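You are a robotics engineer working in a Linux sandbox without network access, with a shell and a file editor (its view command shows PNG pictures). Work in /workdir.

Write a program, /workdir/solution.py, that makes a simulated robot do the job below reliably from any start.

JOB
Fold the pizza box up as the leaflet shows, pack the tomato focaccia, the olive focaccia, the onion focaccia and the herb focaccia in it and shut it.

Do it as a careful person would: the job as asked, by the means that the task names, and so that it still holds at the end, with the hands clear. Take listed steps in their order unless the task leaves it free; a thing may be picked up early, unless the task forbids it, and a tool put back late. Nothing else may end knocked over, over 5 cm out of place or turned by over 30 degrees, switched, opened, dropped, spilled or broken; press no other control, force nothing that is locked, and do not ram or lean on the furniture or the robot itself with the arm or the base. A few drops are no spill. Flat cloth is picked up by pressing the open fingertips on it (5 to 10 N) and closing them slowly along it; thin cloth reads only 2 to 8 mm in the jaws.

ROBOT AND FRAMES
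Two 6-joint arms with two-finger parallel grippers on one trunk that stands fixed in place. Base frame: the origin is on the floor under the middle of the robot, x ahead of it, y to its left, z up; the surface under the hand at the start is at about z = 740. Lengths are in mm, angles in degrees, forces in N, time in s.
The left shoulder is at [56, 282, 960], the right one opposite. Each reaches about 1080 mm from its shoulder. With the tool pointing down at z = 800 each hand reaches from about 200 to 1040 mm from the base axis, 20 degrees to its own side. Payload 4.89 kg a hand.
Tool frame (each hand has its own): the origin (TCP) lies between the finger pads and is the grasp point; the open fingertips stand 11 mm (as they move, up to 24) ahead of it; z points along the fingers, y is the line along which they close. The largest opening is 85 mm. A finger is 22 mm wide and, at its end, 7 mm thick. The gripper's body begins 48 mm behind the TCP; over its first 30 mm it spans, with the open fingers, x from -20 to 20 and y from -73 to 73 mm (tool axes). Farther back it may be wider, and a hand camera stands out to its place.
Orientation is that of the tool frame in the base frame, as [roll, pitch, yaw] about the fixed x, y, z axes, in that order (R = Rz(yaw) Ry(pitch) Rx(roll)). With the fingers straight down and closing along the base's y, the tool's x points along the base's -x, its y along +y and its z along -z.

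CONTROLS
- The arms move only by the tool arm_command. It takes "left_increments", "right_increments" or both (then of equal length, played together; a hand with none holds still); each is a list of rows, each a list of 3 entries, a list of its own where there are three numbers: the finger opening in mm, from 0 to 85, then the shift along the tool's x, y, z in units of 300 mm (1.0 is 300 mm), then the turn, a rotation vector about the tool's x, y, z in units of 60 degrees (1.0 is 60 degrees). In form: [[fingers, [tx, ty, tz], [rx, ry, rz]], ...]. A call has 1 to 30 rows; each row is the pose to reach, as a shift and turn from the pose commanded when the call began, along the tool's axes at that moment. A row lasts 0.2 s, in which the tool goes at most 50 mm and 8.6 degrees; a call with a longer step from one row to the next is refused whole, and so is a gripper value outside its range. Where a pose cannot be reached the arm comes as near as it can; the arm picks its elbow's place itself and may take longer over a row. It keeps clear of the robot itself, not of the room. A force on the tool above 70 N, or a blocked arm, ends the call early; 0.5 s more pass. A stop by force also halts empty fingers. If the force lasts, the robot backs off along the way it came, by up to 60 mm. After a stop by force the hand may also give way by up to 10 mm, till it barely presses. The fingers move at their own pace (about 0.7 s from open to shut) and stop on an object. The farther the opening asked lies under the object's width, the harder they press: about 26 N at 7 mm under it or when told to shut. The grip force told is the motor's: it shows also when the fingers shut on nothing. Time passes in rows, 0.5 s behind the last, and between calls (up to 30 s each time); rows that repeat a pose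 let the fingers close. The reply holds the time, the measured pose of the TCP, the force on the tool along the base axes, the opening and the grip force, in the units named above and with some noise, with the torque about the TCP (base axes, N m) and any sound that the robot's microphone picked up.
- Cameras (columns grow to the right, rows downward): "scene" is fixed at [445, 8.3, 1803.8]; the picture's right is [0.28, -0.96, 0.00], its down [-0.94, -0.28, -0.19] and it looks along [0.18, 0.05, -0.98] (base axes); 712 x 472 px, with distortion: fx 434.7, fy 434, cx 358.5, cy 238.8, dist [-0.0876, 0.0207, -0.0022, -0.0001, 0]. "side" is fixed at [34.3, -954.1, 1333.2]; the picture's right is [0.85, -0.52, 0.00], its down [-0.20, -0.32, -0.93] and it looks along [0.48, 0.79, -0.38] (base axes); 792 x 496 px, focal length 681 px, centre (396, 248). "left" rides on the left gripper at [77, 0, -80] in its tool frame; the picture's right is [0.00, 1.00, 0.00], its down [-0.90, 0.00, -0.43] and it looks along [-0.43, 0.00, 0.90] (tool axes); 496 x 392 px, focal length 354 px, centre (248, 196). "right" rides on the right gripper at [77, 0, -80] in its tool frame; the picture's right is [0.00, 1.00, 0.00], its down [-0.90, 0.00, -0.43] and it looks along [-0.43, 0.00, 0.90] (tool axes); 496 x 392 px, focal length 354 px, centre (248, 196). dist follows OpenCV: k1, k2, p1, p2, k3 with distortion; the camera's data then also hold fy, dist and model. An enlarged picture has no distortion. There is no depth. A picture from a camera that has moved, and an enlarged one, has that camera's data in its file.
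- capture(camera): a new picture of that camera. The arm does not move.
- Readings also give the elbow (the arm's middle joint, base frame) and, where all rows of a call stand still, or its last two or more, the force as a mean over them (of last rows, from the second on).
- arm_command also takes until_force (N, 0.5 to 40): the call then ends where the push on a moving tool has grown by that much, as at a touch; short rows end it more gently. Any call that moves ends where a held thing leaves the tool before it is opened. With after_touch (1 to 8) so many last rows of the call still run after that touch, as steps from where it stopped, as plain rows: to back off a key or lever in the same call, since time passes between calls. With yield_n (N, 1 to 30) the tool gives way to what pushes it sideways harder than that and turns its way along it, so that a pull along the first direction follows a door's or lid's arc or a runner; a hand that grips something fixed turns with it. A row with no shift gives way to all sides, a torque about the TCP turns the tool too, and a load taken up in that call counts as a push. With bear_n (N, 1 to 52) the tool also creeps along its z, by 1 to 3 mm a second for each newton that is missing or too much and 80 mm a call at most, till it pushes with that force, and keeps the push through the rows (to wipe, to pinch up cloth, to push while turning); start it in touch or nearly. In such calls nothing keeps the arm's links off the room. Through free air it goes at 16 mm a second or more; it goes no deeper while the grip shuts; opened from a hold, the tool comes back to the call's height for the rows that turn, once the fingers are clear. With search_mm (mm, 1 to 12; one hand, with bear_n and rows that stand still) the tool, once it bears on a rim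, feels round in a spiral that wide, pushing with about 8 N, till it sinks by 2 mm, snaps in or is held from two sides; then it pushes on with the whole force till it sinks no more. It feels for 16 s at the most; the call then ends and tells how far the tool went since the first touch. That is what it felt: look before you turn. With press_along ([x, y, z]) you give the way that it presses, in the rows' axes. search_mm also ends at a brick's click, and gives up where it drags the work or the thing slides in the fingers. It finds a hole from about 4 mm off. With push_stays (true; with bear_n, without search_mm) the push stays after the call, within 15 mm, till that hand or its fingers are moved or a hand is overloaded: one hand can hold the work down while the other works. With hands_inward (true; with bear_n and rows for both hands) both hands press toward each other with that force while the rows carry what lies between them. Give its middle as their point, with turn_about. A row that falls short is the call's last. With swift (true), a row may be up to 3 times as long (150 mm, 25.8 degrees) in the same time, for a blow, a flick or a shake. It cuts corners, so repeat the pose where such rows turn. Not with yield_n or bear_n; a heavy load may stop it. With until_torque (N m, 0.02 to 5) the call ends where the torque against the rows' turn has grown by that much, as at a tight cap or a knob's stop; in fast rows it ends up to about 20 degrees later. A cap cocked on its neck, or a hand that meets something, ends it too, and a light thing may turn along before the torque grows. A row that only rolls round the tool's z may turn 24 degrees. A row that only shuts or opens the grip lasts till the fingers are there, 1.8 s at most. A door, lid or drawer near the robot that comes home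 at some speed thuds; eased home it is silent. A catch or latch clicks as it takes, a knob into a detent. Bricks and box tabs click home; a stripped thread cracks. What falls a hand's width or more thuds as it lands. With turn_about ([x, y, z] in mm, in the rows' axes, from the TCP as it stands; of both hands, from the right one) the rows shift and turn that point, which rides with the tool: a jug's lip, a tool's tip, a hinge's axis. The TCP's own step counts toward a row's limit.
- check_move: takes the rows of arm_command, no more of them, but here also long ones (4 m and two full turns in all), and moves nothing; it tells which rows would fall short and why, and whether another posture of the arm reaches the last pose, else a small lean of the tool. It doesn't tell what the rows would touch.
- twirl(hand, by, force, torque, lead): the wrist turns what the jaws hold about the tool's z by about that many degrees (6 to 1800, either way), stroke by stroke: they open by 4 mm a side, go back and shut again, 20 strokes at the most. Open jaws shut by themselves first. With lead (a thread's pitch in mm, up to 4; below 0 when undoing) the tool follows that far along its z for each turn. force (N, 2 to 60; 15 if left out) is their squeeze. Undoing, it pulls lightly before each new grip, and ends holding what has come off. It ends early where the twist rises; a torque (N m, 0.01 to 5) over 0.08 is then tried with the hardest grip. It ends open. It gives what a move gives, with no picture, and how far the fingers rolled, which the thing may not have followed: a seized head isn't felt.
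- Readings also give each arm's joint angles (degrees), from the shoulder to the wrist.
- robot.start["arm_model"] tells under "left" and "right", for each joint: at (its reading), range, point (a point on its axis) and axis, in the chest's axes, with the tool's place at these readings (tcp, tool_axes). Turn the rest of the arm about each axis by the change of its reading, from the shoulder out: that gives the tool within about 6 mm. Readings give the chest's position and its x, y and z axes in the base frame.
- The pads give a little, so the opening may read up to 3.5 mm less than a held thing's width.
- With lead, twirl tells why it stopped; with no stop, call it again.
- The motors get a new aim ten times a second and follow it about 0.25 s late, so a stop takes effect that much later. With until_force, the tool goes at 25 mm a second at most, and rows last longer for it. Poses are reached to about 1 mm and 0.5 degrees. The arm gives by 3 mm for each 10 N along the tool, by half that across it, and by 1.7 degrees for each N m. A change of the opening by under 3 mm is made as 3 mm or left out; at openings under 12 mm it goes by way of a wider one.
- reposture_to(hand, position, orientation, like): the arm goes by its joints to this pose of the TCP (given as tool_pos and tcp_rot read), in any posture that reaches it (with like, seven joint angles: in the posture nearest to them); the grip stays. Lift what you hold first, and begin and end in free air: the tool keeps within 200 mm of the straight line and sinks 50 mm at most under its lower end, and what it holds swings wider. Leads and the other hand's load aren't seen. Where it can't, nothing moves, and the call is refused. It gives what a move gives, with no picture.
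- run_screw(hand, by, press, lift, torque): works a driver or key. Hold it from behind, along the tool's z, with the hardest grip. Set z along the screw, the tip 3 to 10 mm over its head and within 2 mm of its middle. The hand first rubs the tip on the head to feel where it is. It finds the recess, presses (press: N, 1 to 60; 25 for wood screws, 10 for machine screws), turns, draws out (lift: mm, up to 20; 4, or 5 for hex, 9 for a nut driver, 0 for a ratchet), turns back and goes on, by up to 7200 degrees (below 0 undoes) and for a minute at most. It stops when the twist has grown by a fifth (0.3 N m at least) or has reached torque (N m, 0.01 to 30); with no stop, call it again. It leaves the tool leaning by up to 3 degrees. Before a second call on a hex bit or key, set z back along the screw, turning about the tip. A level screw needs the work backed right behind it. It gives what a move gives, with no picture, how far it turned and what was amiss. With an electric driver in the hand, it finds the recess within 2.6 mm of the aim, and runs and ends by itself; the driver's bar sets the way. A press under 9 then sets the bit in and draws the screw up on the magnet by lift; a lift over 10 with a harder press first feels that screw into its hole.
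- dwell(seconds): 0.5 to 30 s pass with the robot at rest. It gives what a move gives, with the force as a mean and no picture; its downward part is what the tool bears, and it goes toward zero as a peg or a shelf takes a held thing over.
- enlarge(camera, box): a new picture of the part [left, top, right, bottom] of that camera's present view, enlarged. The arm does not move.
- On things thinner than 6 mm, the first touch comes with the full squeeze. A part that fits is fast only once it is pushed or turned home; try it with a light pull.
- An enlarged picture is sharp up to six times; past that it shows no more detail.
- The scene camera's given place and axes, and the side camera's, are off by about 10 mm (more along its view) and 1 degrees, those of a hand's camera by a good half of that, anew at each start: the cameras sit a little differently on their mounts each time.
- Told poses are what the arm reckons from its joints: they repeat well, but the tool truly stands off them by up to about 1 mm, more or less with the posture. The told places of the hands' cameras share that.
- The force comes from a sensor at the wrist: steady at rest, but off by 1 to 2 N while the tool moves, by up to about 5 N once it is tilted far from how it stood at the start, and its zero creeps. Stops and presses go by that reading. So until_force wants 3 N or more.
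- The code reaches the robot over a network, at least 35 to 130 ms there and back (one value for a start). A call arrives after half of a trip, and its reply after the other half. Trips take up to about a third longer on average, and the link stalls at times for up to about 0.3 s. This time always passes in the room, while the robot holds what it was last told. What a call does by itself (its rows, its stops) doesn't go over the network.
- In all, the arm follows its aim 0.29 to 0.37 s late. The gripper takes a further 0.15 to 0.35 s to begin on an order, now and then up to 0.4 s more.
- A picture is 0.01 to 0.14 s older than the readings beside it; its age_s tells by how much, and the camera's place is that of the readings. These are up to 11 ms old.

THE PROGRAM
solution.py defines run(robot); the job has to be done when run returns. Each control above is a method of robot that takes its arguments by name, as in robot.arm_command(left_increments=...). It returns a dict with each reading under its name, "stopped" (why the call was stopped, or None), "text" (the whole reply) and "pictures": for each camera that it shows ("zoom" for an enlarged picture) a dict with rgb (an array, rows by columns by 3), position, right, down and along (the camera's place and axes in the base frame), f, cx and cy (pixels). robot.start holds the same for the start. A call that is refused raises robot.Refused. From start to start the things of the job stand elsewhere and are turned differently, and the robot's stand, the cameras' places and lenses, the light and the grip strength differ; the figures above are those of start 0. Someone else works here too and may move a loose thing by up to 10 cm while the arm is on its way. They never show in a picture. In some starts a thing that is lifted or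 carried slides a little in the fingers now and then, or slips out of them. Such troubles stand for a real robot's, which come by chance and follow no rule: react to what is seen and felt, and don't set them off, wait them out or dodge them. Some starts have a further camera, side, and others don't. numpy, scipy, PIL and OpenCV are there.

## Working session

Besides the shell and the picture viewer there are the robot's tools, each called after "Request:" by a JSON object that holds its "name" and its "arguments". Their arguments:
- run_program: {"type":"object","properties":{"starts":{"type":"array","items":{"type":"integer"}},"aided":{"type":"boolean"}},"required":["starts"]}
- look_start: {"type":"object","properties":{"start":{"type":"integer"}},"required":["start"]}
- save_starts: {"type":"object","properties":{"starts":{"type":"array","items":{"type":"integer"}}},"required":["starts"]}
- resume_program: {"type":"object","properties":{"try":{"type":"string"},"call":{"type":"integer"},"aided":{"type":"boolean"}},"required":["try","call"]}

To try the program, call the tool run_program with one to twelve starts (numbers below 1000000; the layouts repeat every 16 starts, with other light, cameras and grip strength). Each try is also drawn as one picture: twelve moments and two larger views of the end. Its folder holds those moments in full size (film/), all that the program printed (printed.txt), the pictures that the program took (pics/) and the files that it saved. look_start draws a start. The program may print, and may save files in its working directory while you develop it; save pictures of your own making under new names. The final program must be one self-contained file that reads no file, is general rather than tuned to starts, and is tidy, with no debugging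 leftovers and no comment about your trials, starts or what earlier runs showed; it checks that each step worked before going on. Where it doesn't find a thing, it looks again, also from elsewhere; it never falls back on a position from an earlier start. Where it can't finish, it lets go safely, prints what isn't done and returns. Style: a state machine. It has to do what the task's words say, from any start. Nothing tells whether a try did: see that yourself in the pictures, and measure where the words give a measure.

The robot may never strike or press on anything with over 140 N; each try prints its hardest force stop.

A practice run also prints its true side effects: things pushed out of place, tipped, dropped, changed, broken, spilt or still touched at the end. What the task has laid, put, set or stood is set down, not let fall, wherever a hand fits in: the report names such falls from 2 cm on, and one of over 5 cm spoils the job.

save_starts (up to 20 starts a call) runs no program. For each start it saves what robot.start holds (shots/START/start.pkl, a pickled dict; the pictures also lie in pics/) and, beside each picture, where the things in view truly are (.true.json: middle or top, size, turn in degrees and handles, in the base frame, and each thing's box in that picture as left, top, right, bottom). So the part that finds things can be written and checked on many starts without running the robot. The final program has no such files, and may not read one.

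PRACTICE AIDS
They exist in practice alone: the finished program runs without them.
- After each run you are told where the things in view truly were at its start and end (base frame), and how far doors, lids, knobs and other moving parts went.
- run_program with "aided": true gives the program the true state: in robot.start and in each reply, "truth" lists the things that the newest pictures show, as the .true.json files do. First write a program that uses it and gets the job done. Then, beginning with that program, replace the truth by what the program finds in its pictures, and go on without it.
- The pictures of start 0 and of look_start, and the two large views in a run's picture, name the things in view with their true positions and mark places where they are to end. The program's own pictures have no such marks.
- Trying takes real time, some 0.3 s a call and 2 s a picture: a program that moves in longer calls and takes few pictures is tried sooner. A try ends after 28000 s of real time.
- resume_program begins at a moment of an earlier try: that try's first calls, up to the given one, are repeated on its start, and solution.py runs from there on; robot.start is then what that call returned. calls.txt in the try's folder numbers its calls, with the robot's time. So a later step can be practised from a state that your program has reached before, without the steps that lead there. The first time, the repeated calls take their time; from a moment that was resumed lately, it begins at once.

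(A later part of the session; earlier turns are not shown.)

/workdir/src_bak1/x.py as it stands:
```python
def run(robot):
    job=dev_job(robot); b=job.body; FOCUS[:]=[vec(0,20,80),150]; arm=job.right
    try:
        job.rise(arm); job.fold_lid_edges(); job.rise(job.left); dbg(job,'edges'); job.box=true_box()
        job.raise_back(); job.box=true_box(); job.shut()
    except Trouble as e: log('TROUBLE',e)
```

View /workdir/tmp/m1.png

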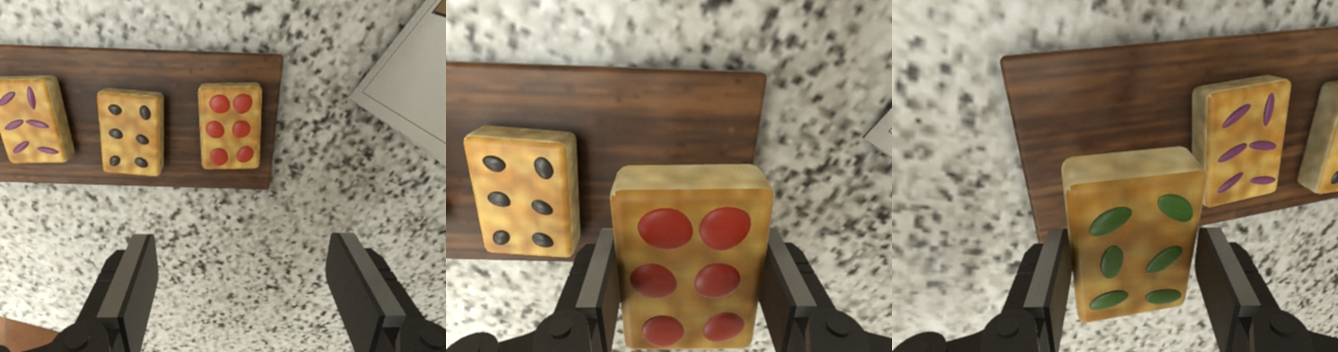

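```bash
cd /workdir && cat src/a_head.py src/b_motion.py
```

```text
"""Fold a pizza box from its flat blank, pack four pieces of focaccia and shut it.

Lengths are in mm and angles in degrees. The box frame has its origin on the table under
the middle of the box's base, X away from the robot, Y toward the lid and Z up.
"""
import cv2
import numpy as np
from scipy import ndimage
from scipy.optimize import least_squares
from scipy.spatial.transform import Rotation

LEFT, RIGHT = "left", "right"
EX, EY, EZ = np.eye(3)


class Trouble(Exception):
    """A step could not be done."""


def vec(*values):
    return np.array(values, float)


def turn(axis, degrees):
    return Rotation.from_rotvec(np.asarray(axis, float) * degrees, degrees=True).as_matrix()


def sin(degrees):
    return np.sin(np.radians(degrees))


def cos(degrees):
    return np.cos(np.radians(degrees))


def wrap(degrees, period=360.0):
    return (degrees + period / 2) % period - period / 2


def heading(v):
    return float(np.degrees(np.arctan2(v[1], v[0])))


def norm(v):
    return float(np.linalg.norm(v))


class Frame:
    """An upright frame in the robot's base frame."""

    def __init__(self, origin, yaw):
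        self.origin, self.yaw = np.array(origin, float), float(yaw)
        self.axes = turn(EZ, yaw)

    def world(self, points):
        return np.asarray(points, float) @ self.axes.T + self.origin

    def local(self, points):
        return (np.asarray(points, float) - self.origin) @ self.axes


# ---------------------------------------------------------------------------- hands and arms

DOWN = np.diag([-1.0, 1.0, -1.0])
TIP = 24.0                  # the shut fingertips stand this far ahead of the TCP
TIP_HALF = vec(11.0, 6.5)   # half the cross-section of the shut fingertips
GIVE = vec(0.15, 0.15, 0.3)  # mm that the arm gives per newton, along the tool's axes
ROW_MM, ROW_DEG, ROWS = 45.0, 8.0, 30


def attitude(spin=0.0, lean=0.0, toward=0.0):
    """Fingers down, the hand turned by spin (at 0 its camera faces the robot), then leant
    so that the fingers point toward the given heading."""
    return turn(vec(sin(toward), -cos(toward), 0), lean) @ turn(EZ, spin) @ DOWN


def split_attitude(rot):
    """The rotation vector of the lean, and the spin."""
    axis = np.cross(-EZ, rot[:, 2])
    lean = axis / max(norm(axis), 1e-9) * np.degrees(np.arctan2(norm(axis), -rot[2, 2]))
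    return lean, heading((turn(lean, -1) @ rot @ DOWN)[:, 0])


def tip_reach(width):
    """How far the fingertips stand ahead of the TCP at this opening."""
    return TIP - 57.15 * (1 - np.sqrt(1 - ((width / 2 - 5) / 57.15) ** 2)) + 0.2


class Arm:
    """One arm: its kinematics, its last readings and the pose last commanded."""

    def __init__(self, side, start):
        self.side = side
        model = start["arm_model"][side]
        chest, axes = vec(*start["chest position"]), np.array(start["chest axes"], float)
        used = [i for i, (low, high) in enumerate(model["range"]) if high > low]
        self.used = used
        self.zero = np.array(model["at"], float)[used]
        self.limits = np.array(model["range"], float)[used]
        self.points = np.array(model["point"], float)[used] @ axes + chest
        self.axes = np.array(model["axis"], float)[used] @ axes
        self.tcp = vec(*model["tcp"]) @ axes + chest
        self.tool = Rotation.from_matrix((np.array(model["tool_axes"], float) @ axes).T).as_matrix()
        self.read(start)
        self.aim_pos, self.aim_rot = self.pos, self.rot
        self.aim_width = float(np.clip(self.width, 0, 85))
        self.bias = np.zeros(3)
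        self.holding = False

    def read(self, reply):
        s = self.side
        self.pos = vec(*reply[s + "_tool_pos"])
        self.rot = Rotation.from_euler("xyz", reply[s + "_tcp_rot"], degrees=True).as_matrix()
        self.raw_force = vec(*reply[s + "_ft_force"])
        self.width = float(reply[s + "_width"])
        self.grip = float(reply[s + "_gripper_force"])
        self.joints = np.array(reply[s + "_joint angles"], float)[self.used]

    @property
    def force(self):
        return self.raw_force - self.bias

    @property
    def tip(self):
        return self.pos + TIP * self.rot[:, 2]

    def tare(self):
        self.bias = self.raw_force

    def chain(self, joints):
        """The joints' points and axes and the tool's pose at these joint angles."""
        rot, shift, points, axes = np.eye(3), np.zeros(3), [], []
        for point, axis, angle in zip(self.points, self.axes, joints - self.zero):
            points.append(rot @ point + shift)
            axes.append(rot @ axis)
            step = cv2.Rodrigues(axis * np.radians(angle))[0]
            rot, shift = rot @ step, rot @ (point - step @ point) + shift
        return np.array(points), np.array(axes), rot @ self.tcp + shift, rot @ self.tool

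    def solve(self, pos, rot, joints=None):
        """Joint angles for a pose in the arm's usual posture, or None if it is out of reach."""
        if joints is None:
            joints = self.zero.copy()
            out = heading(pos - self.points[0]) - heading(self.tcp - self.points[0])
            joints[0] += out * self.axes[0, 2]
            spun = self.spin(pos, rot) - self.spin(self.tcp, self.tool) - out
            joints[5] += spun * np.sign(self.axes[5, 2])
        for _ in range(40):
            points, axes, at, facing = self.chain(joints)
            miss = np.r_[pos - at, 200 * cv2.Rodrigues(rot @ facing.T)[0].ravel()]
            if norm(miss) < 0.2:
                return joints
            jacobian = np.vstack([np.cross(axes, at - points).T, 200 * axes.T])
            step = np.degrees(np.linalg.solve(jacobian.T @ jacobian + 30 * np.eye(6), jacobian.T @ miss))
            joints = joints + step * min(1.0, 20 / np.abs(step).max())
        return None

    def slack(self, pos, rot):
        """Degrees left to the nearest joint limit (a straight elbow is one); below 0: out of reach."""
        joints = self.solve(pos, rot)
        if joints is None:
            return -1.0
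        room = np.minimum(joints - self.limits[:, 0], self.limits[:, 1] - joints)
        room[2] -= 12
        return float(room.min())

    def spin(self, pos, rot):
        """The hand's spin, counted so that the last joint stays inside its range."""
        wrist = pos - 242 * rot[:, 2] - self.points[0]
        inward = 1 if self.side == LEFT else -1
        middle = heading(wrist) + inward * np.degrees(np.arcsin(min(1, 133 / norm(wrist[:2]))))
        return middle + wrap(split_attitude(rot)[1] - middle)

    def rows(self, waypoints, step=ROW_MM):
        """Poses, one a row, from the present aim through waypoints (position, rotation, opening)."""
        pos, rot, poses = self.aim_pos, self.aim_rot, []
        for end_pos, end_rot, width in waypoints:
            lean, end_lean = split_attitude(rot)[0], split_attitude(end_rot)[0]
            spin, end_spin = self.spin(pos, rot), self.spin(end_pos, end_rot)
            turning = np.hypot(norm(end_lean - lean), end_spin - spin) * 1.08
            count = max(1, int(np.ceil(max(norm(end_pos - pos) / step, turning / ROW_DEG))))
            for f in np.arange(1, count + 1) / count:
                facing = turn(lean + f * (end_lean - lean), 1) @ turn(EZ, spin + f * (end_spin - spin)) @ DOWN
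                poses.append((pos + f * (end_pos - pos), facing, width))
            pos, rot = end_pos, end_rot
        return poses

    def stay(self, count, width=None):
        return [(self.aim_pos, self.aim_rot, self.aim_width if width is None else width)] * count

    def increments(self, poses):
        back = self.aim_rot.T
        return [[float(width), (back @ (pos - self.aim_pos) / 300).tolist(),
                 (Rotation.from_matrix(back @ rot).as_rotvec(degrees=True) / 60).tolist()]
                for pos, rot, width in poses]

    def track(self, goal):
        """Updates the aim after a call; goal is None where the robot changed the aim itself."""
        felt = self.force if norm(self.force) > 2.5 else np.zeros(3)
        seen = self.pos - self.rot @ (GIVE * (self.rot.T @ felt))
        if goal is None:
            self.aim_pos, self.aim_rot = seen, self.rot
        elif felt.any():
            self.aim_pos, self.aim_rot = goal
        else:
            off = seen - goal[0]
            twist = Rotation.from_matrix(self.rot @ goal[1].T).as_rotvec(degrees=True)
            self.aim_pos = goal[0] + off * (1.0 if norm(off) > 2 else 0.35)
            self.aim_rot = turn(twist, 1.0 if norm(twist) > 1 else 0.35) @ goal[1]


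class Body:
    """The robot's controls in base-frame terms."""

    def __init__(self, robot):
        self.robot = robot
        self.left, self.right = Arm(LEFT, robot.start), Arm(RIGHT, robot.start)
        self.reply = robot.start

    def note(self, reply):
        self.reply = reply
        self.left.read(reply)
        self.right.read(reply)
        return reply

    def play(self, paths, **options):
        """Plays rows of poses, given per arm. Returns why it was stopped, or None."""
        length = max(map(len, paths.values()))
        for first in range(0, length, ROWS):
            parts = {arm: (poses + poses[-1:] * length)[first:min(first + ROWS, length)]
                     for arm, poses in paths.items()}
            rows = {arm.side + "_increments": arm.increments(poses) for arm, poses in parts.items()}
            stopped = self.note(self.robot.arm_command(**rows, **options))["stopped"]
            for arm, poses in parts.items():
                arm.aim_width = poses[-1][2]
                arm.track(None if stopped or "bear_n" in options else poses[-1][:2])
                arm.holding = bool(options.get("push_stays"))
            if stopped:
                return stopped
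        return None

    def move(self, arm, *waypoints, step=ROW_MM):
        """Goes through the waypoints; a stop by force is a trouble."""
        left_over = list(waypoints)
        for _ in range(4):
            stopped = self.play({arm: arm.rows(left_over, step)})
            if not stopped:
                return
            if "left the tool" not in stopped:
                raise Trouble(f"the {arm.side} hand was stopped: {stopped}")
            nearest = int(np.argmin([norm(pos - arm.pos) for pos, _, _ in left_over]))
            left_over = left_over[nearest:]
        raise Trouble(f"the {arm.side} hand was stopped again and again")

    def set_width(self, arm, width):
        if abs(width - arm.aim_width) > 0.1:
            self.play({arm: arm.stay(4, width)})

    def bear(self, arm, force, direction, poses, **options):
        """Plays rows while the hand presses along a base-frame direction."""
        along = (arm.aim_rot.T @ direction).tolist()
        return self.play({arm: poses}, bear_n=float(force), press_along=along, **options)

    def press(self, arm, force, direction, **options):
        """Creeps along a direction till the hand pushes with that force. Tells whether it does."""
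        for _ in range(3):
            self.bear(arm, force, direction, arm.stay(8), **options)
            if -arm.force @ direction > 0.7 * force:
                return True
        return False

    def wait(self, seconds):
        self.note(self.robot.dwell(seconds=seconds))

    def look(self, camera, box=None):
        if box is None:
            return self.robot.capture(camera=camera)["pictures"][camera]
        return self.robot.enlarge(camera=camera, box=[int(v) for v in box])["pictures"]["zoom"]
```

```bash
cd /workdir && cat src/d_job.py && cat src/dev.py && cat build.sh && cat src/x.py
```

```text
# ---------------------------------------------------------------------------- the job

CARD = 3.0
HOLD_N, EDGE_N = 45.0, 20.0
CLEAR = 130.0


class Crease:
    """A panel's hinge in the box frame: a point of it, the way the flat panel runs from it,
    the way it starts to fold, and the panel's width."""

    def __init__(self, name, point, out, width, up=EZ):
        self.name, self.point, self.out, self.width, self.up = name, vec(*point), out, width, up

    def along(self, angle):
        return self.out * cos(angle) + self.up * sin(angle)

    def back(self, angle):
        """The normal of the face that is pushed."""
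        return self.out * sin(angle) - self.up * cos(angle)

    def touch(self, angle, reach, rot):
        """Where the shut fingertips are when they touch the panel at that angle."""
        point = self.point + self.along(angle) * reach + self.back(angle) * CARD / 2
        return touching(point, self.back(angle), rot)


def touching(point, normal, rot):
    """Where the middle of the fingertips is when their end touches a face at that point."""
    local = rot.T @ normal
    lead = np.clip(local[:2] / 0.05, -1, 1) * TIP_HALF
    return point + rot[:, :2] @ lead


class Job:
    def __init__(self, robot):
        self.body = Body(robot)
        self.left, self.right = self.body.left, self.body.right
        self.box = None

    def pose(self, tip, rot, width=0.0):
        """The waypoint for the fingertips at a place and in an attitude of the box frame."""
        rot = self.box.axes @ rot
        return self.box.world(tip) - tip_reach(width) * rot[:, 2], rot, width

    def tip(self, arm):
        return self.box.local(arm.pos + tip_reach(arm.aim_width) * arm.rot[:, 2])

    def rise(self, arm, height=CLEAR):
        lift = max(0.0, height - self.tip(arm)[2])
        if lift > 1:
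            self.body.move(arm, (arm.aim_pos + lift * EZ, arm.aim_rot, arm.aim_width))
        arm.holding = False

    def approach(self, arm, tip, rot, width=0.0, height=CLEAR):
        """Goes over everything to a place above the given one, then down to it."""
        self.rise(arm, height)
        self.body.move(arm, self.pose(vec(tip[0], tip[1], max(height, tip[2])), rot, width))
        self.body.move(arm, self.pose(tip, rot, width), step=25)
        arm.tare()

    def hold(self, arm, spot, rot, force=HOLD_N, top=CARD):
        """Pins the card to the table with one hand."""
        self.approach(arm, vec(*spot, top + 9), rot)
        if not self.body.press(arm, force, -EZ, push_stays=True):
            raise Trouble("the holding hand found nothing to press on")

    def slide(self, arm, goal, spot):
        """Drags the card by two fingertips pressed on it till the box frame lies at goal."""
        rot = attitude(0, 15, 0)
        self.approach(arm, vec(*spot, CARD + 9), rot, 85.0)
        if not self.body.press(arm, 12, -EZ):
            raise Trouble("the dragging hand found nothing to press on")
        spun = goal.axes @ self.box.axes.T
        end = goal.world(self.box.local(arm.aim_pos)), spun @ arm.aim_rot, 85.0
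        self.body.bear(arm, 12, -EZ, arm.rows([end], 10))
        self.box = goal
        self.rise(arm, 60)

    def pry(self, arm, crease, rot, angle=36.0):
        """Presses on a flat panel's cut edge and lets the friction carry it up."""
        out = self.box.axes @ crease.out
        edge = touching(crease.point + crease.out * crease.width, crease.out, rot) * vec(1, 1, 0)
        start = edge + 8 * crease.out
        self.approach(arm, start + 8 * EZ, rot, height=70)
        for _ in range(4):
            self.body.move(arm, self.pose(start - 4 * EZ, rot), self.pose(edge - 3 * crease.out - 4 * EZ, rot), step=5)
            passed = 0
            while arm.force @ out < 0.88 * EDGE_N and passed < 12:
                more = np.clip((EDGE_N - arm.force @ out) / 2.2, 1.5, 6)
                self.body.move(arm, (arm.aim_pos - more * out, arm.aim_rot, 0.0), step=5)
                passed = (edge - self.tip(arm)) @ crease.out
            dbg(self, 'edge', self.tip(arm) - edge)
            if passed < 12:
                arc = [self.box.axes @ (crease.along(a) - crease.out) * crease.width + 3 * EZ - out
                       for a in np.linspace(0, angle, int(angle * crease.width / 290) + 1)[1:]]
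                self.body.play({arm: [(arm.aim_pos + shift, arm.aim_rot, 0.0) for shift in arc]})
            dbg(self, 'pried')
            lifted = arm.force @ out > 2
            self.body.move(arm, self.pose(start + EZ * max(4, 0.6 * self.tip(arm)[2]), rot), step=10)
            if lifted:
                return
        raise Trouble(f"the {crease.name} would not lift")

    def sweep_pose(self, crease, angle, rot, depth=11.0):
        """The pose in which an upright finger has pushed a panel to that angle, up to 90."""
        point = crease.point + crease.along(angle) * crease.width + crease.back(angle) * CARD / 2
        tip = touching(point, crease.out, rot) - crease.out * 3 - EZ * depth
        return self.pose(vec(*tip[:2], max(tip[2], 1.5)), rot)

    def settle(self, arm, waypoint, seconds):
        """Makes up for the arm's give, then keeps the crease bent so that it takes a set."""
        for _ in range(2):
            miss = waypoint[0] - arm.pos
            if norm(miss) > 1:
                self.body.move(arm, (arm.aim_pos + miss, *waypoint[1:]), step=3)
        self.body.wait(seconds)

    def raise_panel(self, arm, crease, rot, angle, aside, seconds=8):
        """Lifts a flat panel and folds it over till its edge lies under the fingertip."""
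        self.pry(arm, crease, rot)
        low = self.tip(arm) * vec(1, 1, 0) + 1.5 * EZ + aside
        crease = Crease(crease.name, crease.point + aside, crease.out, crease.width)
        sweep = [self.sweep_pose(crease, a, rot) for a in range(20, 91, 10)]
        if angle > 125:
            over = self.pose(crease.point + crease.along(angle) * crease.width + crease.back(angle) * CARD / 2, rot)
        else:
            over = self.pose(crease.touch(angle, crease.width - 11, rot), rot)
        self.body.move(arm, self.pose(low, rot), *sweep, over, step=10)
        self.settle(arm, over, seconds)
        dbg(self, 'over', angle)
        self.body.move(arm, sweep[-1], sweep[-3] if angle > 125 else sweep[2], step=14)
        dbg(self, 'free')

    def ear_pose(self, crease, angle, rot, give=0.7):
        point = crease.point + crease.along(angle) * 42 + crease.back(angle) * (CARD / 2 - give)
        return self.pose(touching(point, crease.back(angle), rot), rot)

    def fold_ear(self, arm, sx, sy, angle, seconds=8):
        crease = Crease("ear", (92.5 * sx, 93.2 * sy, 22), sy * EY, 56, up=-sx * EX)
        rot = attitude(0, 28, -90 * sy)
        start = touching(crease.point + crease.out * 36 + 22 * sx * EX, sx * EX, rot)
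        self.approach(arm, start, rot, height=75)
        self.body.move(arm, *[self.ear_pose(crease, a, rot) for a in np.r_[0:angle:12, angle]], step=12)
        self.settle(arm, self.ear_pose(crease, angle, rot, give=0), seconds)
        dbg(self, 'ear over', angle)
        self.body.move(arm, *[self.ear_pose(crease, a, rot) for a in np.arange(angle - 15, 65, -15)], step=12)
        dbg(self, 'ear free')

    def fold_sides(self):
        self.hold(self.right, (0, -10), attitude(0, 35, 90))
        for sx in (-1, 1):
            self.raise_panel(self.left, Crease("side", (91.5 * sx, -10, 1.5), sx * EX, 48.5), attitude(), 141, 35 * EY)

    def fold_ears(self):
        for sx in (1, -1):
            self.fold_ear(self.left, sx, 1, 152)
        self.rise(self.left)
        self.rise(self.right)
        self.body.move(self.right, self.pose(vec(0, -150, CLEAR), attitude(0, 28, 90)))
        self.box = true_box()
        self.hold(self.left, (0, 30), attitude(0, 35, -90))
        for sx in (-1, 1):
            self.fold_ear(self.right, sx, -1, 146)

    def raise_front(self):
        arm, rot = self.right, attitude(0)
        whole = Crease("front wall", (0, -96.5, 1.5), -EY, 102)
        self.pry(arm, whole, rot, 72)
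        dbg(self, 'up', shot=True)

    def straddle(self, inner, lean, width):
        """The waypoint with the inner edge of the right hand's inner fingertip at (Y, Z)."""
        middle = vec(0, *inner) - width / 2 * vec(0, cos(lean), sin(lean))
        return self.pose(middle, attitude(0, lean, 90), width)

    def roll_front(self):
        arm = self.right
        self.body.move(arm, self.straddle((-205, 42), 25, 40), step=14)
        dbg(self, 'open', shot=True)
        for part in ([(-165, 50), (-135, 68)], [(-110, 78), (-95, 81), (-83, 78)], [(-72, 71), (-65, 62)], [(-62, 51)]):
            self.body.move(arm, *[self.straddle(p, 25, 40) for p in part], step=8)
            dbg(self, 'roll', part[-1], shot=True)
        for z, lean in ((40, 20), (30, 10), (22, 0)):
            self.body.move(arm, self.straddle((-62.3, z), lean, 36 / cos(lean)), step=5)
            dbg(self, 'down', z, shot=True)
        for w in (26, 18, 12):
            self.body.move(arm, self.straddle((-98.3 + w, 20), 0, w))
            self.body.move(arm, self.straddle((-98.3 + w, 20), 0, w))
            dbg(self, 'pinch', w, arm.width, arm.grip, shot=True)

    def fold_lid_edges(self, wing=156, flap=98):
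        self.rise(self.left)
        self.body.move(self.left, self.pose(vec(0, 330, CLEAR), attitude()))
        self.hold(self.right, (0, 205), attitude(-8, 40, 82))
        for sx in (-1, 1):
            self.raise_panel(self.left, Crease("wing", (87 * sx, 212, 1.5), sx * EX, 40), attitude(), wing, 55 * EY)
        self.raise_panel(self.left, Crease("flap", (0, 327.5, 1.5), EY, 40), attitude(), flap, 0 * EX)

    def wing_pose(self, wall, lid, width, back=0.0):
        """The left hand at the near wing, with the back wall and the lid at these angles."""
        hinge = vec(0, 96.5, 1.5) + 48 * vec(0, cos(wall), sin(wall))
        rot = attitude(-90, 48 - (wall + lid), -90)
        grip = hinge + turn(EX, wall + lid) @ vec(-87, 127, 21)
        return self.pose(grip + (12 - back) * rot[:, 2], rot, width)

    def raise_back(self):
        arm = self.left
        self.hold(self.right, (45, 36), attitude(0, 35, 90))
        self.body.move(arm, self.wing_pose(0, 0, 26, 120))
        self.body.move(arm, self.wing_pose(0, 0, 26), step=20)
        arm.tare()
        self.body.move(arm, self.wing_pose(0, 0, 0))
        dbg(self, 'gripped', arm.width, arm.grip, shot=True)
        for part in ([(a, 0) for a in range(6, 61, 6)], [(a, 0) for a in range(66, 91, 6)], [(92, 2)]):
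            self.body.move(arm, *[self.wing_pose(*p, 0) for p in part], step=20)
            dbg(self, 'arc', part[-1], arm.force, shot=True)
        self.body.wait(8)
        dbg(self, 'held')
        self.body.move(arm, *[self.wing_pose(*p, 0) for p in [(a, 0) for a in range(84, 53, -6)]], step=20)
        self.body.move(arm, self.wing_pose(54, 0, 26))
        self.body.move(arm, self.wing_pose(54, 0, 26, 90), step=25)
        dbg(self, 'free', shot=True)

    def lid_panel(self, wall=90):
        return Crease("lid", vec(0, 96.5, 1.5) + 48 * vec(0, cos(wall), sin(wall)), EY, 183)

    def lid_pose(self, wall, lid, reach, lean, width):
        """The left hand with its front finger on the lid's outer face."""
        panel, rot = self.lid_panel(wall), attitude(0, lean, -90)
        across, normal = vec(0, cos(lean), -sin(lean)), panel.back(wall + lid)
        point = panel.point + panel.along(wall + lid) * reach + normal * CARD / 2
        return self.pose(point + across * (width / 2 + (6.5 if across @ normal > 0 else 0)), rot, width)

    def shut(self):
        left, right = self.left, self.right
        grip = attitude(0, 40, 90)
        self.hold(right, (0, -88), grip, 20, 51 + 4)
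        self.body.move(left, self.lid_pose(50, 0, 300, 68, 0), self.lid_pose(22, 0, 270, 68, 0), self.lid_pose(22, 0, 215, 68, 0), self.lid_pose(22, 0, 165, 68, 0))
        left.tare()
        self.body.move(left, *[self.lid_pose(*p, 0) for p in [(40, 0, 160, 66), (58, 4, 140, 63), (75, 8, 120, 59), (90, 12, 100, 55)]], step=15)
        dbg(self, 'upright', shot=True)
        self.body.move(left, self.lid_pose(90, 24, 125, 52, 85))
        dbg(self, 'open')
        self.body.move(left, *[self.lid_pose(90, *p, 85) for p in [(34, 110, 46), (44, 96, 40), (52, 86, 35)]], step=12)
        dbg(self, 'half', shot=True)
        self.rise(right, 64)
        self.body.move(right, self.pose(vec(0, -150, 80), attitude(0, 30, 90)), step=25)
        right.tare()
        self.body.move(left, *[self.lid_pose(90, *p, 85) for p in [(62, 76, 29), (70, 73, 25), (74, 78, 25)]], step=6)
        dbg(self, 'low', shot=True)
        rot = attitude(0, 30, 90)
        def tuck(lid, flap, reach):
            panel = self.lid_panel()
            crease = Crease("flap", panel.point + panel.along(90 + lid) * 183, EY, 40)
            return self.pose(crease.touch(90 + lid + flap, reach, rot), rot)
        self.body.move(right, *[tuck(74, a, 30) for a in (35, 50, 65, 80, 95, 106)], step=8)
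        dbg(self, 'tucked', shot=True)
        steps = [(76, 29, 77.3), (78, 26, 76.7), (80, 22, 76.2), (81, 20, 76)]
        self.body.play({left: [self.lid_pose(90, a, r, 25, 85) for a, _, r in steps], right: [tuck(a, 106, r) for a, r, _ in steps]})
        dbg(self, 'entered', shot=True)
        self.body.move(right, self.pose(vec(0, -105, 66), rot), self.pose(vec(0, -160, 110), rot), step=15)
        dbg(self, 'left alone')
        self.body.move(left, *[self.lid_pose(90, a, 75, 25, 85) for a in (86, 90, 93)], step=4)
        dbg(self, 'down', shot=True)
        self.body.wait(8)
        self.body.move(left, (left.aim_pos + vec(0, 4, 10), left.aim_rot, 85), (left.aim_pos + vec(0, 20, 120), left.aim_rot, 85), step=10)
        for i in range(4):
            dbg(self, 'released', shot=i in (0, 3))
            self.body.wait(8)
from PIL import Image
import pickle
np.set_printoptions(precision=1,suppress=True,linewidth=200)
LOG=open('log.txt','w')
def log(*a): print(*a,file=LOG,flush=True)
TRUTH={}
SHOT=[0]
KNOWN={'stopped','text','t','chest position','chest axes','taken','truth','pictures','arm_model'}
class Spy:
    def __init__(s,r): s.r=r; s.start=r.start; s.n=0; s.Refused=r.Refused; s.take(r.start)
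    def take(s,r):
        for t in r.get('truth',[]) or []: TRUTH[t['name']]=t
        for l in r.get('text','').split('\n'):
            if any(k in l for k in('sound','click','thud','heard','crack','short','microph')): log('   TEXT',l[:200])
        for k,v in r.items():
            if k not in KNOWN and 'times' not in k and not any(x in k for x in('tool_pos','tcp_rot','ft_','width','gripper_force','joint','elbow','still pressing','mean force','joints allow')): log('   KEY',k,str(v)[:150])
        if r.get('stopped'): log('   STOP',r['stopped'][:110])
    def __getattr__(s,n):
        f=getattr(s.r,n)
        def g(*a,**k):
            r=f(*a,**k); s.n+=1; s.take(r); return r
        return g
ABBR={'left side':'nS','right side':'fS','left back ear':'nB','right back ear':'fB','left front ear':'nF','right front ear':'fF','front wall':'FW','wall top':'WT','inner wall':'IW','left lid wing':'nW','right lid wing':'fW','lid flap':'FL','back wall':'BW','lid':'LID'}
SEEN={}
def true_box():
    b=TRUTH['pizza box']; c=np.array(b['centre']); ys=[]
    for n,t in TRUTH.items():
        if n in('pizza box back wall','pizza box front wall','pizza box left side','pizza box right side'):
            ys.append(wrap(heading(t['axis'])-b['yaw'],90))
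    ys=[y for y in ys if abs(y)<1]
    return Frame((c[0],c[1],740),b['yaw']+(np.mean(ys) if ys else 0))
def zoom_on(job,cam,centre,half):
    p=CAMS[cam]
    d=centre-np.array(p['position']); z=d@p['along']
    u=p['cx']+p['f']*(d@p['right'])/z; v=p['cy']+p['f']*(d@p['down'])/z; r=half*p['f']/z
    H,W=p['rgb'].shape[:2]
    return job.body.look(cam,[max(0,u-r*1.5),max(0,v-r),min(W,u+r*1.5),min(H,v+r)])
CAMS={}
FOCUS=[vec(0,-60,40),110]
def dbg(job,*a,shot=False):
    for c in('side','scene'):
        if c not in CAMS: CAMS[c]=job.body.look(c)
    n=job.body.robot.n
    if shot:
        p=zoom_on(job,'side',job.box.world(FOCUS[0]),FOCUS[1]); Image.fromarray(p['rgb']).save(f'shot{SHOT[0]:02d}.png'); SHOT[0]+=1
    job.body.look('side'); job.body.look('scene')
    ch={}
    for k,t in TRUTH.items():
        if 'now' in t:
            k=ABBR[k[10:]]
            if abs(t['now']-SEEN.get(k,0))>0.6: ch[k]=SEEN[k]=t['now']
    tb=true_box()
    s=' '.join(f'{k}={v:.0f}' for k,v in ch.items())
    hs=[]
    for arm in(job.left,job.right):
        if not arm.holding and job.tip(arm)[2]<125: hs+=[arm.side[0].upper(),job.tip(arm),'F',arm.force@job.box.axes]
    log(f'#{n}',*a,'|',s,'|',*hs,'| box',job.box.local(tb.origin)[:2],round(tb.yaw-job.box.yaw,1),*(['shot',SHOT[0]-1] if shot else []))
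def dev_job(robot):
    job=Job(Spy(robot)); job.body.look('scene'); job.body.look('side'); job.box=true_box()
    for arm in(job.left,job.right):
        arm.holding=(arm.side+'_still pressing with') in robot.start
        if arm.width<3: arm.aim_width=0.0
    return job
#!/bin/bash
cd /workdir; cat src/a_head.py src/b_motion.py $(ls src/c_*.py 2>/dev/null) src/d_job.py "$@" > solution.py; python3 -m py_compile solution.py
def run(robot):
    job=dev_job(robot); b=job.body; arm=job.right
    try:
        for name,w,lean in(('tomato',47.5,0),('olive',46.5,0),('onion',45,0),('herb',46.5,14)):
            b.look('scene'); t=TRUTH[name+' focaccia']; job.box=Frame((*t['centre'][:2],750),wrap(t['yaw'],180)); log(name,t['centre'],t['yaw'])
            R=attitude(0,lean,90); z=3+31*sin(lean)
            if name=='tomato':
                b.move(arm,job.pose(vec(0,0,170),R,62)); Image.fromarray(b.look('right')['rgb']).save('hand0.png')
            job.approach(arm,vec(0,0,z),R,62,height=70)
            b.play({arm:[job.pose(vec(0,0,z),R,52)]*3}); log('  52',arm.width,arm.grip,arm.force)
            b.play({arm:[job.pose(vec(0,0,z),R,w)]*3}); log('  ',w,arm.width,arm.grip,arm.force)
            b.move(arm,job.pose(vec(0,0,z+60),R,w),step=15); b.play({arm:arm.stay(4)}); 
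            Image.fromarray(b.look('right')['rgb']).save(f'hand_{name}.png'); b.look('side'); t=TRUTH[name+' focaccia']
            log('  up',arm.width,arm.grip,arm.force,b.reply.get('right_mean force'),t['centre'],t['yaw'],t['tilt'],t['size'])
            b.move(arm,job.pose(vec(0,0,z),R,w),step=15); b.play({arm:[job.pose(vec(0,0,z),R,60)]*3}); job.rise(arm,70)
            b.look('side'); b.look('right'); t=TRUTH[name+' focaccia']; log('  put',t['centre'],t['yaw'],t['tilt'],t['size'])
    except Trouble as e: log('TROUBLE',e)
```

```bash
cd /workdir && ls shots/0 shots/0/pics && cat shots/0/pics/*scene*.true.json | head -c 3500; echo; cat tmp/rect.py tmp/mont.py tmp/lg.sh tmp/last.sh tmp/coll.py; ls runs
```

```text
shots/0:
pics
start.pkl

shots/0/pics:
000_left.json
000_left.png
000_left.true.json
000_right.json
000_right.png
000_right.true.json
000_scene.json
000_scene.png
000_scene.true.json
000_side.json
000_side.png
000_side.true.json
{"time_s": 0.0, "things": [{"name": "pizza box", "centre": [623.0, 130.0, 741.0], "size": [183.0, 193.0, 3.0], "yaw": -4.0, "tilt": 0, "foot_top_z": [740.0, 743.0], "box": [279, 192, 378, 288]}, {"name": "tomato focaccia", "centre": [816.0, -169.0, 760.0], "size": [68.0, 48.0, 21.0], "yaw": 113.0, "tilt": 0, "foot_top_z": [750.0, 771.0], "box": [450, 186, 481, 209]}, {"name": "pizza box inside", "top": [624.0, 132.0, 743.0], "size": [156.0, 156.0], "yaw": -4.0}, {"name": "olive focaccia", "centre": [744.0, -205.0, 760.0], "size": [68.0, 48.0, 21.0], "yaw": 107.0, "tilt": 0, "foot_top_z": [750.0, 771.0], "box": [458, 219, 488, 240]}, {"name": "onion focaccia", "centre": [666.0, -225.0, 760.0], "size": [68.0, 48.0, 21.0], "yaw": 113.0, "tilt": 0, "foot_top_z": [750.0, 771.0], "box": [458, 250, 490, 273]}, {"name": "herb focaccia", "centre":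 [594.0, -261.0, 760.0], "size": [68.0, 48.0, 21.0], "yaw": 107.0, "tilt": 0, "foot_top_z": [750.0, 771.0], "box": [466, 284, 497, 305]}, {"name": "pizza box right back ear", "centre": [746.0, 243.0, 741.0], "handles": [[743.0, 263.0, 741.0]], "moves": "turns", "axis": [1.0, -0.06, 0.0], "pivot": [745.0, 216.0, 741.0], "now": 0.0, "shut_open": [90.0, 0.0], "box": [287, 172, 313, 192]}, {"name": "pizza box back wall", "centre": [631.0, 251.0, 741.0], "moves": "turns", "axis": [1.0, -0.06, 0.0], "pivot": [630.0, 226.0, 741.0], "now": -0.0, "shut_open": [90.0, 0.0], "box": [261, 186, 305, 261]}, {"name": "pizza box right lid wing", "centre": [744.0, 362.0, 741.0], "handles": [[758.0, 372.0, 741.0]], "moves": "turns", "axis": [-0.06, -1.0, 0.0], "pivot": [725.0, 360.0, 741.0], "now": 0.0, "shut_open": [90.0, 0.0], "box": [229, 154, 285, 187]}, {"name": "pizza box lid", "centre": [638.0, 366.0, 741.0], "moves": "turns", "axis": [1.0, -0.06, 0.0], "pivot": [633.0, 274.0, 741.0], "now": 0.0, "shut_open": [90.0, 0.0], "box": [194, 168, 287, 252]}, {"name": "pizza box right side", "centre": [739.0, 123.0, 741.0], "moves": "turns", "axis": [-0.06, -1.0, 0.0], "pivot": [715.0, 124.0, 741.0], "now": 0.0, "shut_open": [90.0, 0.0], "box": [307, 176, 383, 218]}, {"name": "pizza box left back ear", "centre": [516.0, 257.0, 741.0], "handles": [[527.0, 277.0, 741.0]], "moves": "turns", "axis": [1.0, -0.06, 0.0], "pivot": [513.0, 230.0, 741.0], "now": 0.0, "shut_open": [90.0, 0.0], "box": [254, 254, 279, 278]}, {"name": "pizza box left lid wing", "centre": [533.0, 376.0, 741.0], "handles": [[520.0, 387.0, 741.0]], "moves": "turns", "axis": [0.06, 1.0, 0.0], "pivot": [552.0, 371.0, 741.0], "now": 0.0, "shut_open": [90.0, 0.0], "box": [195, 228, 259, 261]}, {"name": "pizza box lid flap", "centre":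 [645.0, 477.0, 741.0], "handles": [[646.0, 489.0, 741.0]], "moves": "turns", "axis": [1.0, -0.06, 0.0], "pivot": [644.0, 457.0, 741.0], "now": 0.0, "shut_open": [90.0, 0.0], "box": [183, 201, 204, 225]}, {"name": "pizza box left side", "centre": [508.0, 137.0, 741.0], "moves": "turns", "axis": [0.06, 1.0, 0.0], "pivot": [532.0, 136.0, 741.0], "now": 0.0, "shut_open": [90.0, 0.0], "box": [272, 261, 351, 305]}, {"name": "pizza box right front ear", "centre": [731.0, 1.0, 741.0], "handles": [[725.0, -22.0, 741.0]], "moves": "turns", "axis": [-1.0, 0.06, 0.0], "pivot": [734.0, 30.0, 741.0], "now": -0.0, "shut_open": [90.0, 0.0], "box": [377, 201, 403, 225]}]}
import numpy as np,cv2,pickle
from PIL import Image
from scipy.spatial.transform import Rotation as Rot
def proj(p,X):
    d=X-np.array(p['position']); x=d@np.array(p['right']);y=d@np.array(p['down']);z=d@np.array(p['along'])
    x=x/z;y=y/z
    if 'dist' in p and p['dist'] is not None:
        k1,k2,p1,p2,k3=p['dist'];r2=x*x+y*y;f=1+k1*r2+k2*r2**2+k3*r2**3
        x,y=x*f+2*p1*x*y+p2*(r2+2*x*x),y*f+p1*(r2+2*y*y)+2*p2*x*y
    return np.stack([p['cx']+p['f']*x,p['cy']+p.get('fy',p['f'])*y],-1)
def rect(p,c,yaw,xr,yr,s,z=743):
    B=Rot.from_euler('z',yaw,degrees=True).as_matrix()
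    Y,X=np.meshgrid(np.arange(yr[1],yr[0],-1/s),np.arange(xr[1],xr[0],-1/s))
    W=np.stack([X,Y,0*X],-1)@B.T+[c[0],c[1],z]
    uv=proj(p,W).astype(np.float32)-0.5
    return cv2.remap(p['rgb'],uv[...,0],uv[...,1],cv2.INTER_CUBIC)
import sys
from PIL import Image
def mont(files,cols,out,scale=1.0):
    ims=[Image.open(f).convert('RGB') for f in files]
    w=int(max(i.width for i in ims)*scale);h=int(max(i.height for i in ims)*scale)
    rows=(len(ims)+cols-1)//cols
    M=Image.new('RGB',(w*cols,h*rows))
    for k,i in enumerate(ims):
        M.paste(i.resize((int(i.width*scale),int(i.height*scale)),Image.LANCZOS),((k%cols)*w,(k//cols)*h))
    M.save(out)
if __name__=='__main__':
    mont(sys.argv[4:],int(sys.argv[1]),sys.argv[3],float(sys.argv[2]))
#!/bin/bash
D=${1:-$(/workdir/tmp/last.sh)}; sed -E 's/array//g; s/np.float64//g; s/[][(),]/ /g; s/ +/ /g' $D/log.txt
#!/bin/bash
ls -d /workdir/runs/* | sort | tail -1
import sys,pickle;sys.path.insert(0,'/workdir')
exec(open('/workdir/src/a_head.py').read()+open('/workdir/src/b_motion.py').read())
np.set_printoptions(precision=1,suppress=True,linewidth=200)
st=pickle.load(open('/workdir/shots/0/start.pkl','rb'))
L,Rr=Arm('left',st),Arm('right',st)
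def seg(a,b,r,n=5): return [(*(np.array(a,float)+(np.array(b,float)-a)*f),r) for f in np.linspace(0,1,n)]
def hand(w=0):
    S=[];f=w/85;t=tip_reach(w)
    for s in(1,-1):
        for x in(-6,6):
            S+=seg((x,s*(w/2+4),t-5),(x,s*(w/2+7),t-40),5.5)
            S+=seg((x*1.3,s*(w/2+22),t-48),(x*1.5,s*(53+13*f),-63-24*f),9.5)
            S+=seg((x*1.5,s*(53+13*f),-63-24*f),(x*1.5,s*25,-85),10,3)
    S+=seg((0,-20,-75),(0,20,-75),24,3)+seg((0,0,-125),(0,0,-190),40)
    S+=seg((-43,0,-93),(-43,0,-110),17,2)+[(82,0,-95,19)]+seg((40,0,-122),(70,0,-105),6,3)
    return np.array(S)
def spheres(arm,pos,rot,w=0):
    q=arm.solve(pos,rot)
    H=hand(w);H[:,:3]=H[:,:3]@rot.T+pos
    if q is None: return H,None
    P,A,_,_=arm.chain(q)
    c=pos-242*rot[:,2]
    S=seg(c+25*rot[:,2],c-25*rot[:,2],42,3)+seg(c,P[4],40,4)+seg(P[4]-25*A[4],P[4]+25*A[4],42,3)+seg(P[4],P[3],42,4)+seg(P[3],P[2],45,10)
    return np.vstack([H,S]),q
def dist(A,B): return (np.linalg.norm(A[:,None,:3]-B[None,:,:3],axis=2)-A[:,None,3]-B[None,:,3]).min()
def tp(F,p,R,w=0): R=F.axes@R; return F.world(p)-tip_reach(w)*R[:,2],R
if __name__=='__main__':
    for s,arm in(('left',L),('right',Rr)):
        print(arm.solve(vec(*st[s+'_tool_pos']),DOWN),st[s+'_joint angles'])
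    print(L.solve(vec(677.9,367.1,1000.3),Rotation.from_euler('xyz',[-179.6,-24.8,176.4],degrees=True).as_matrix()),[-6.1,32.8,65.4,73.7,93.7,-8.9])
    for c in [(590,100),(750,100),(750,250)]:
        F=Frame((*c,740),0)
        for name,HR in dict(side35=attitude(0,35,90),side35b=attitude(-30,35,60),up30=attitude(-90,30,90),dn30=attitude(90,30,90)).items():
            A,q=spheres(Rr,*tp(F,(0,0,3),HR))
            o=[]
            for p in [(-151,20,0),(-90,20,38),(151,20,0),(90,20,38),(-50,90,12),(50,90,12)]:
                B,q2=spheres(L,*tp(F,p,attitude()))
                o.append((round(dist(A,B)),round(L.slack(*tp(F,p,attitude())))))
            print(c,name,round(Rr.slack(*tp(F,(0,0,3),HR))),o)
002_start0
003_start0
004_start0
005_start0
006_start0
007_start0
008_start0
009_start0
010_start0
011_start0
012_start6
013_start0
014_start0
015_start0
016_start0
017_start0
018_start0
019_start0
020_start0
021_start0
022_start0
023_start0
024_start0
025_start0
026_start0
027_start0
028_start0
029_start0
030_start0
031_start0
```

```bash
cd /workdir && python3 tmp/mont.py 4 0.62 tmp/m.png $(for i in 0 1 2 3 4 5 6 7 8 9 10 11 12 13 14 15; do ls shots/$i/pics/*scene.png; done)
```

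```text
(no output)
```

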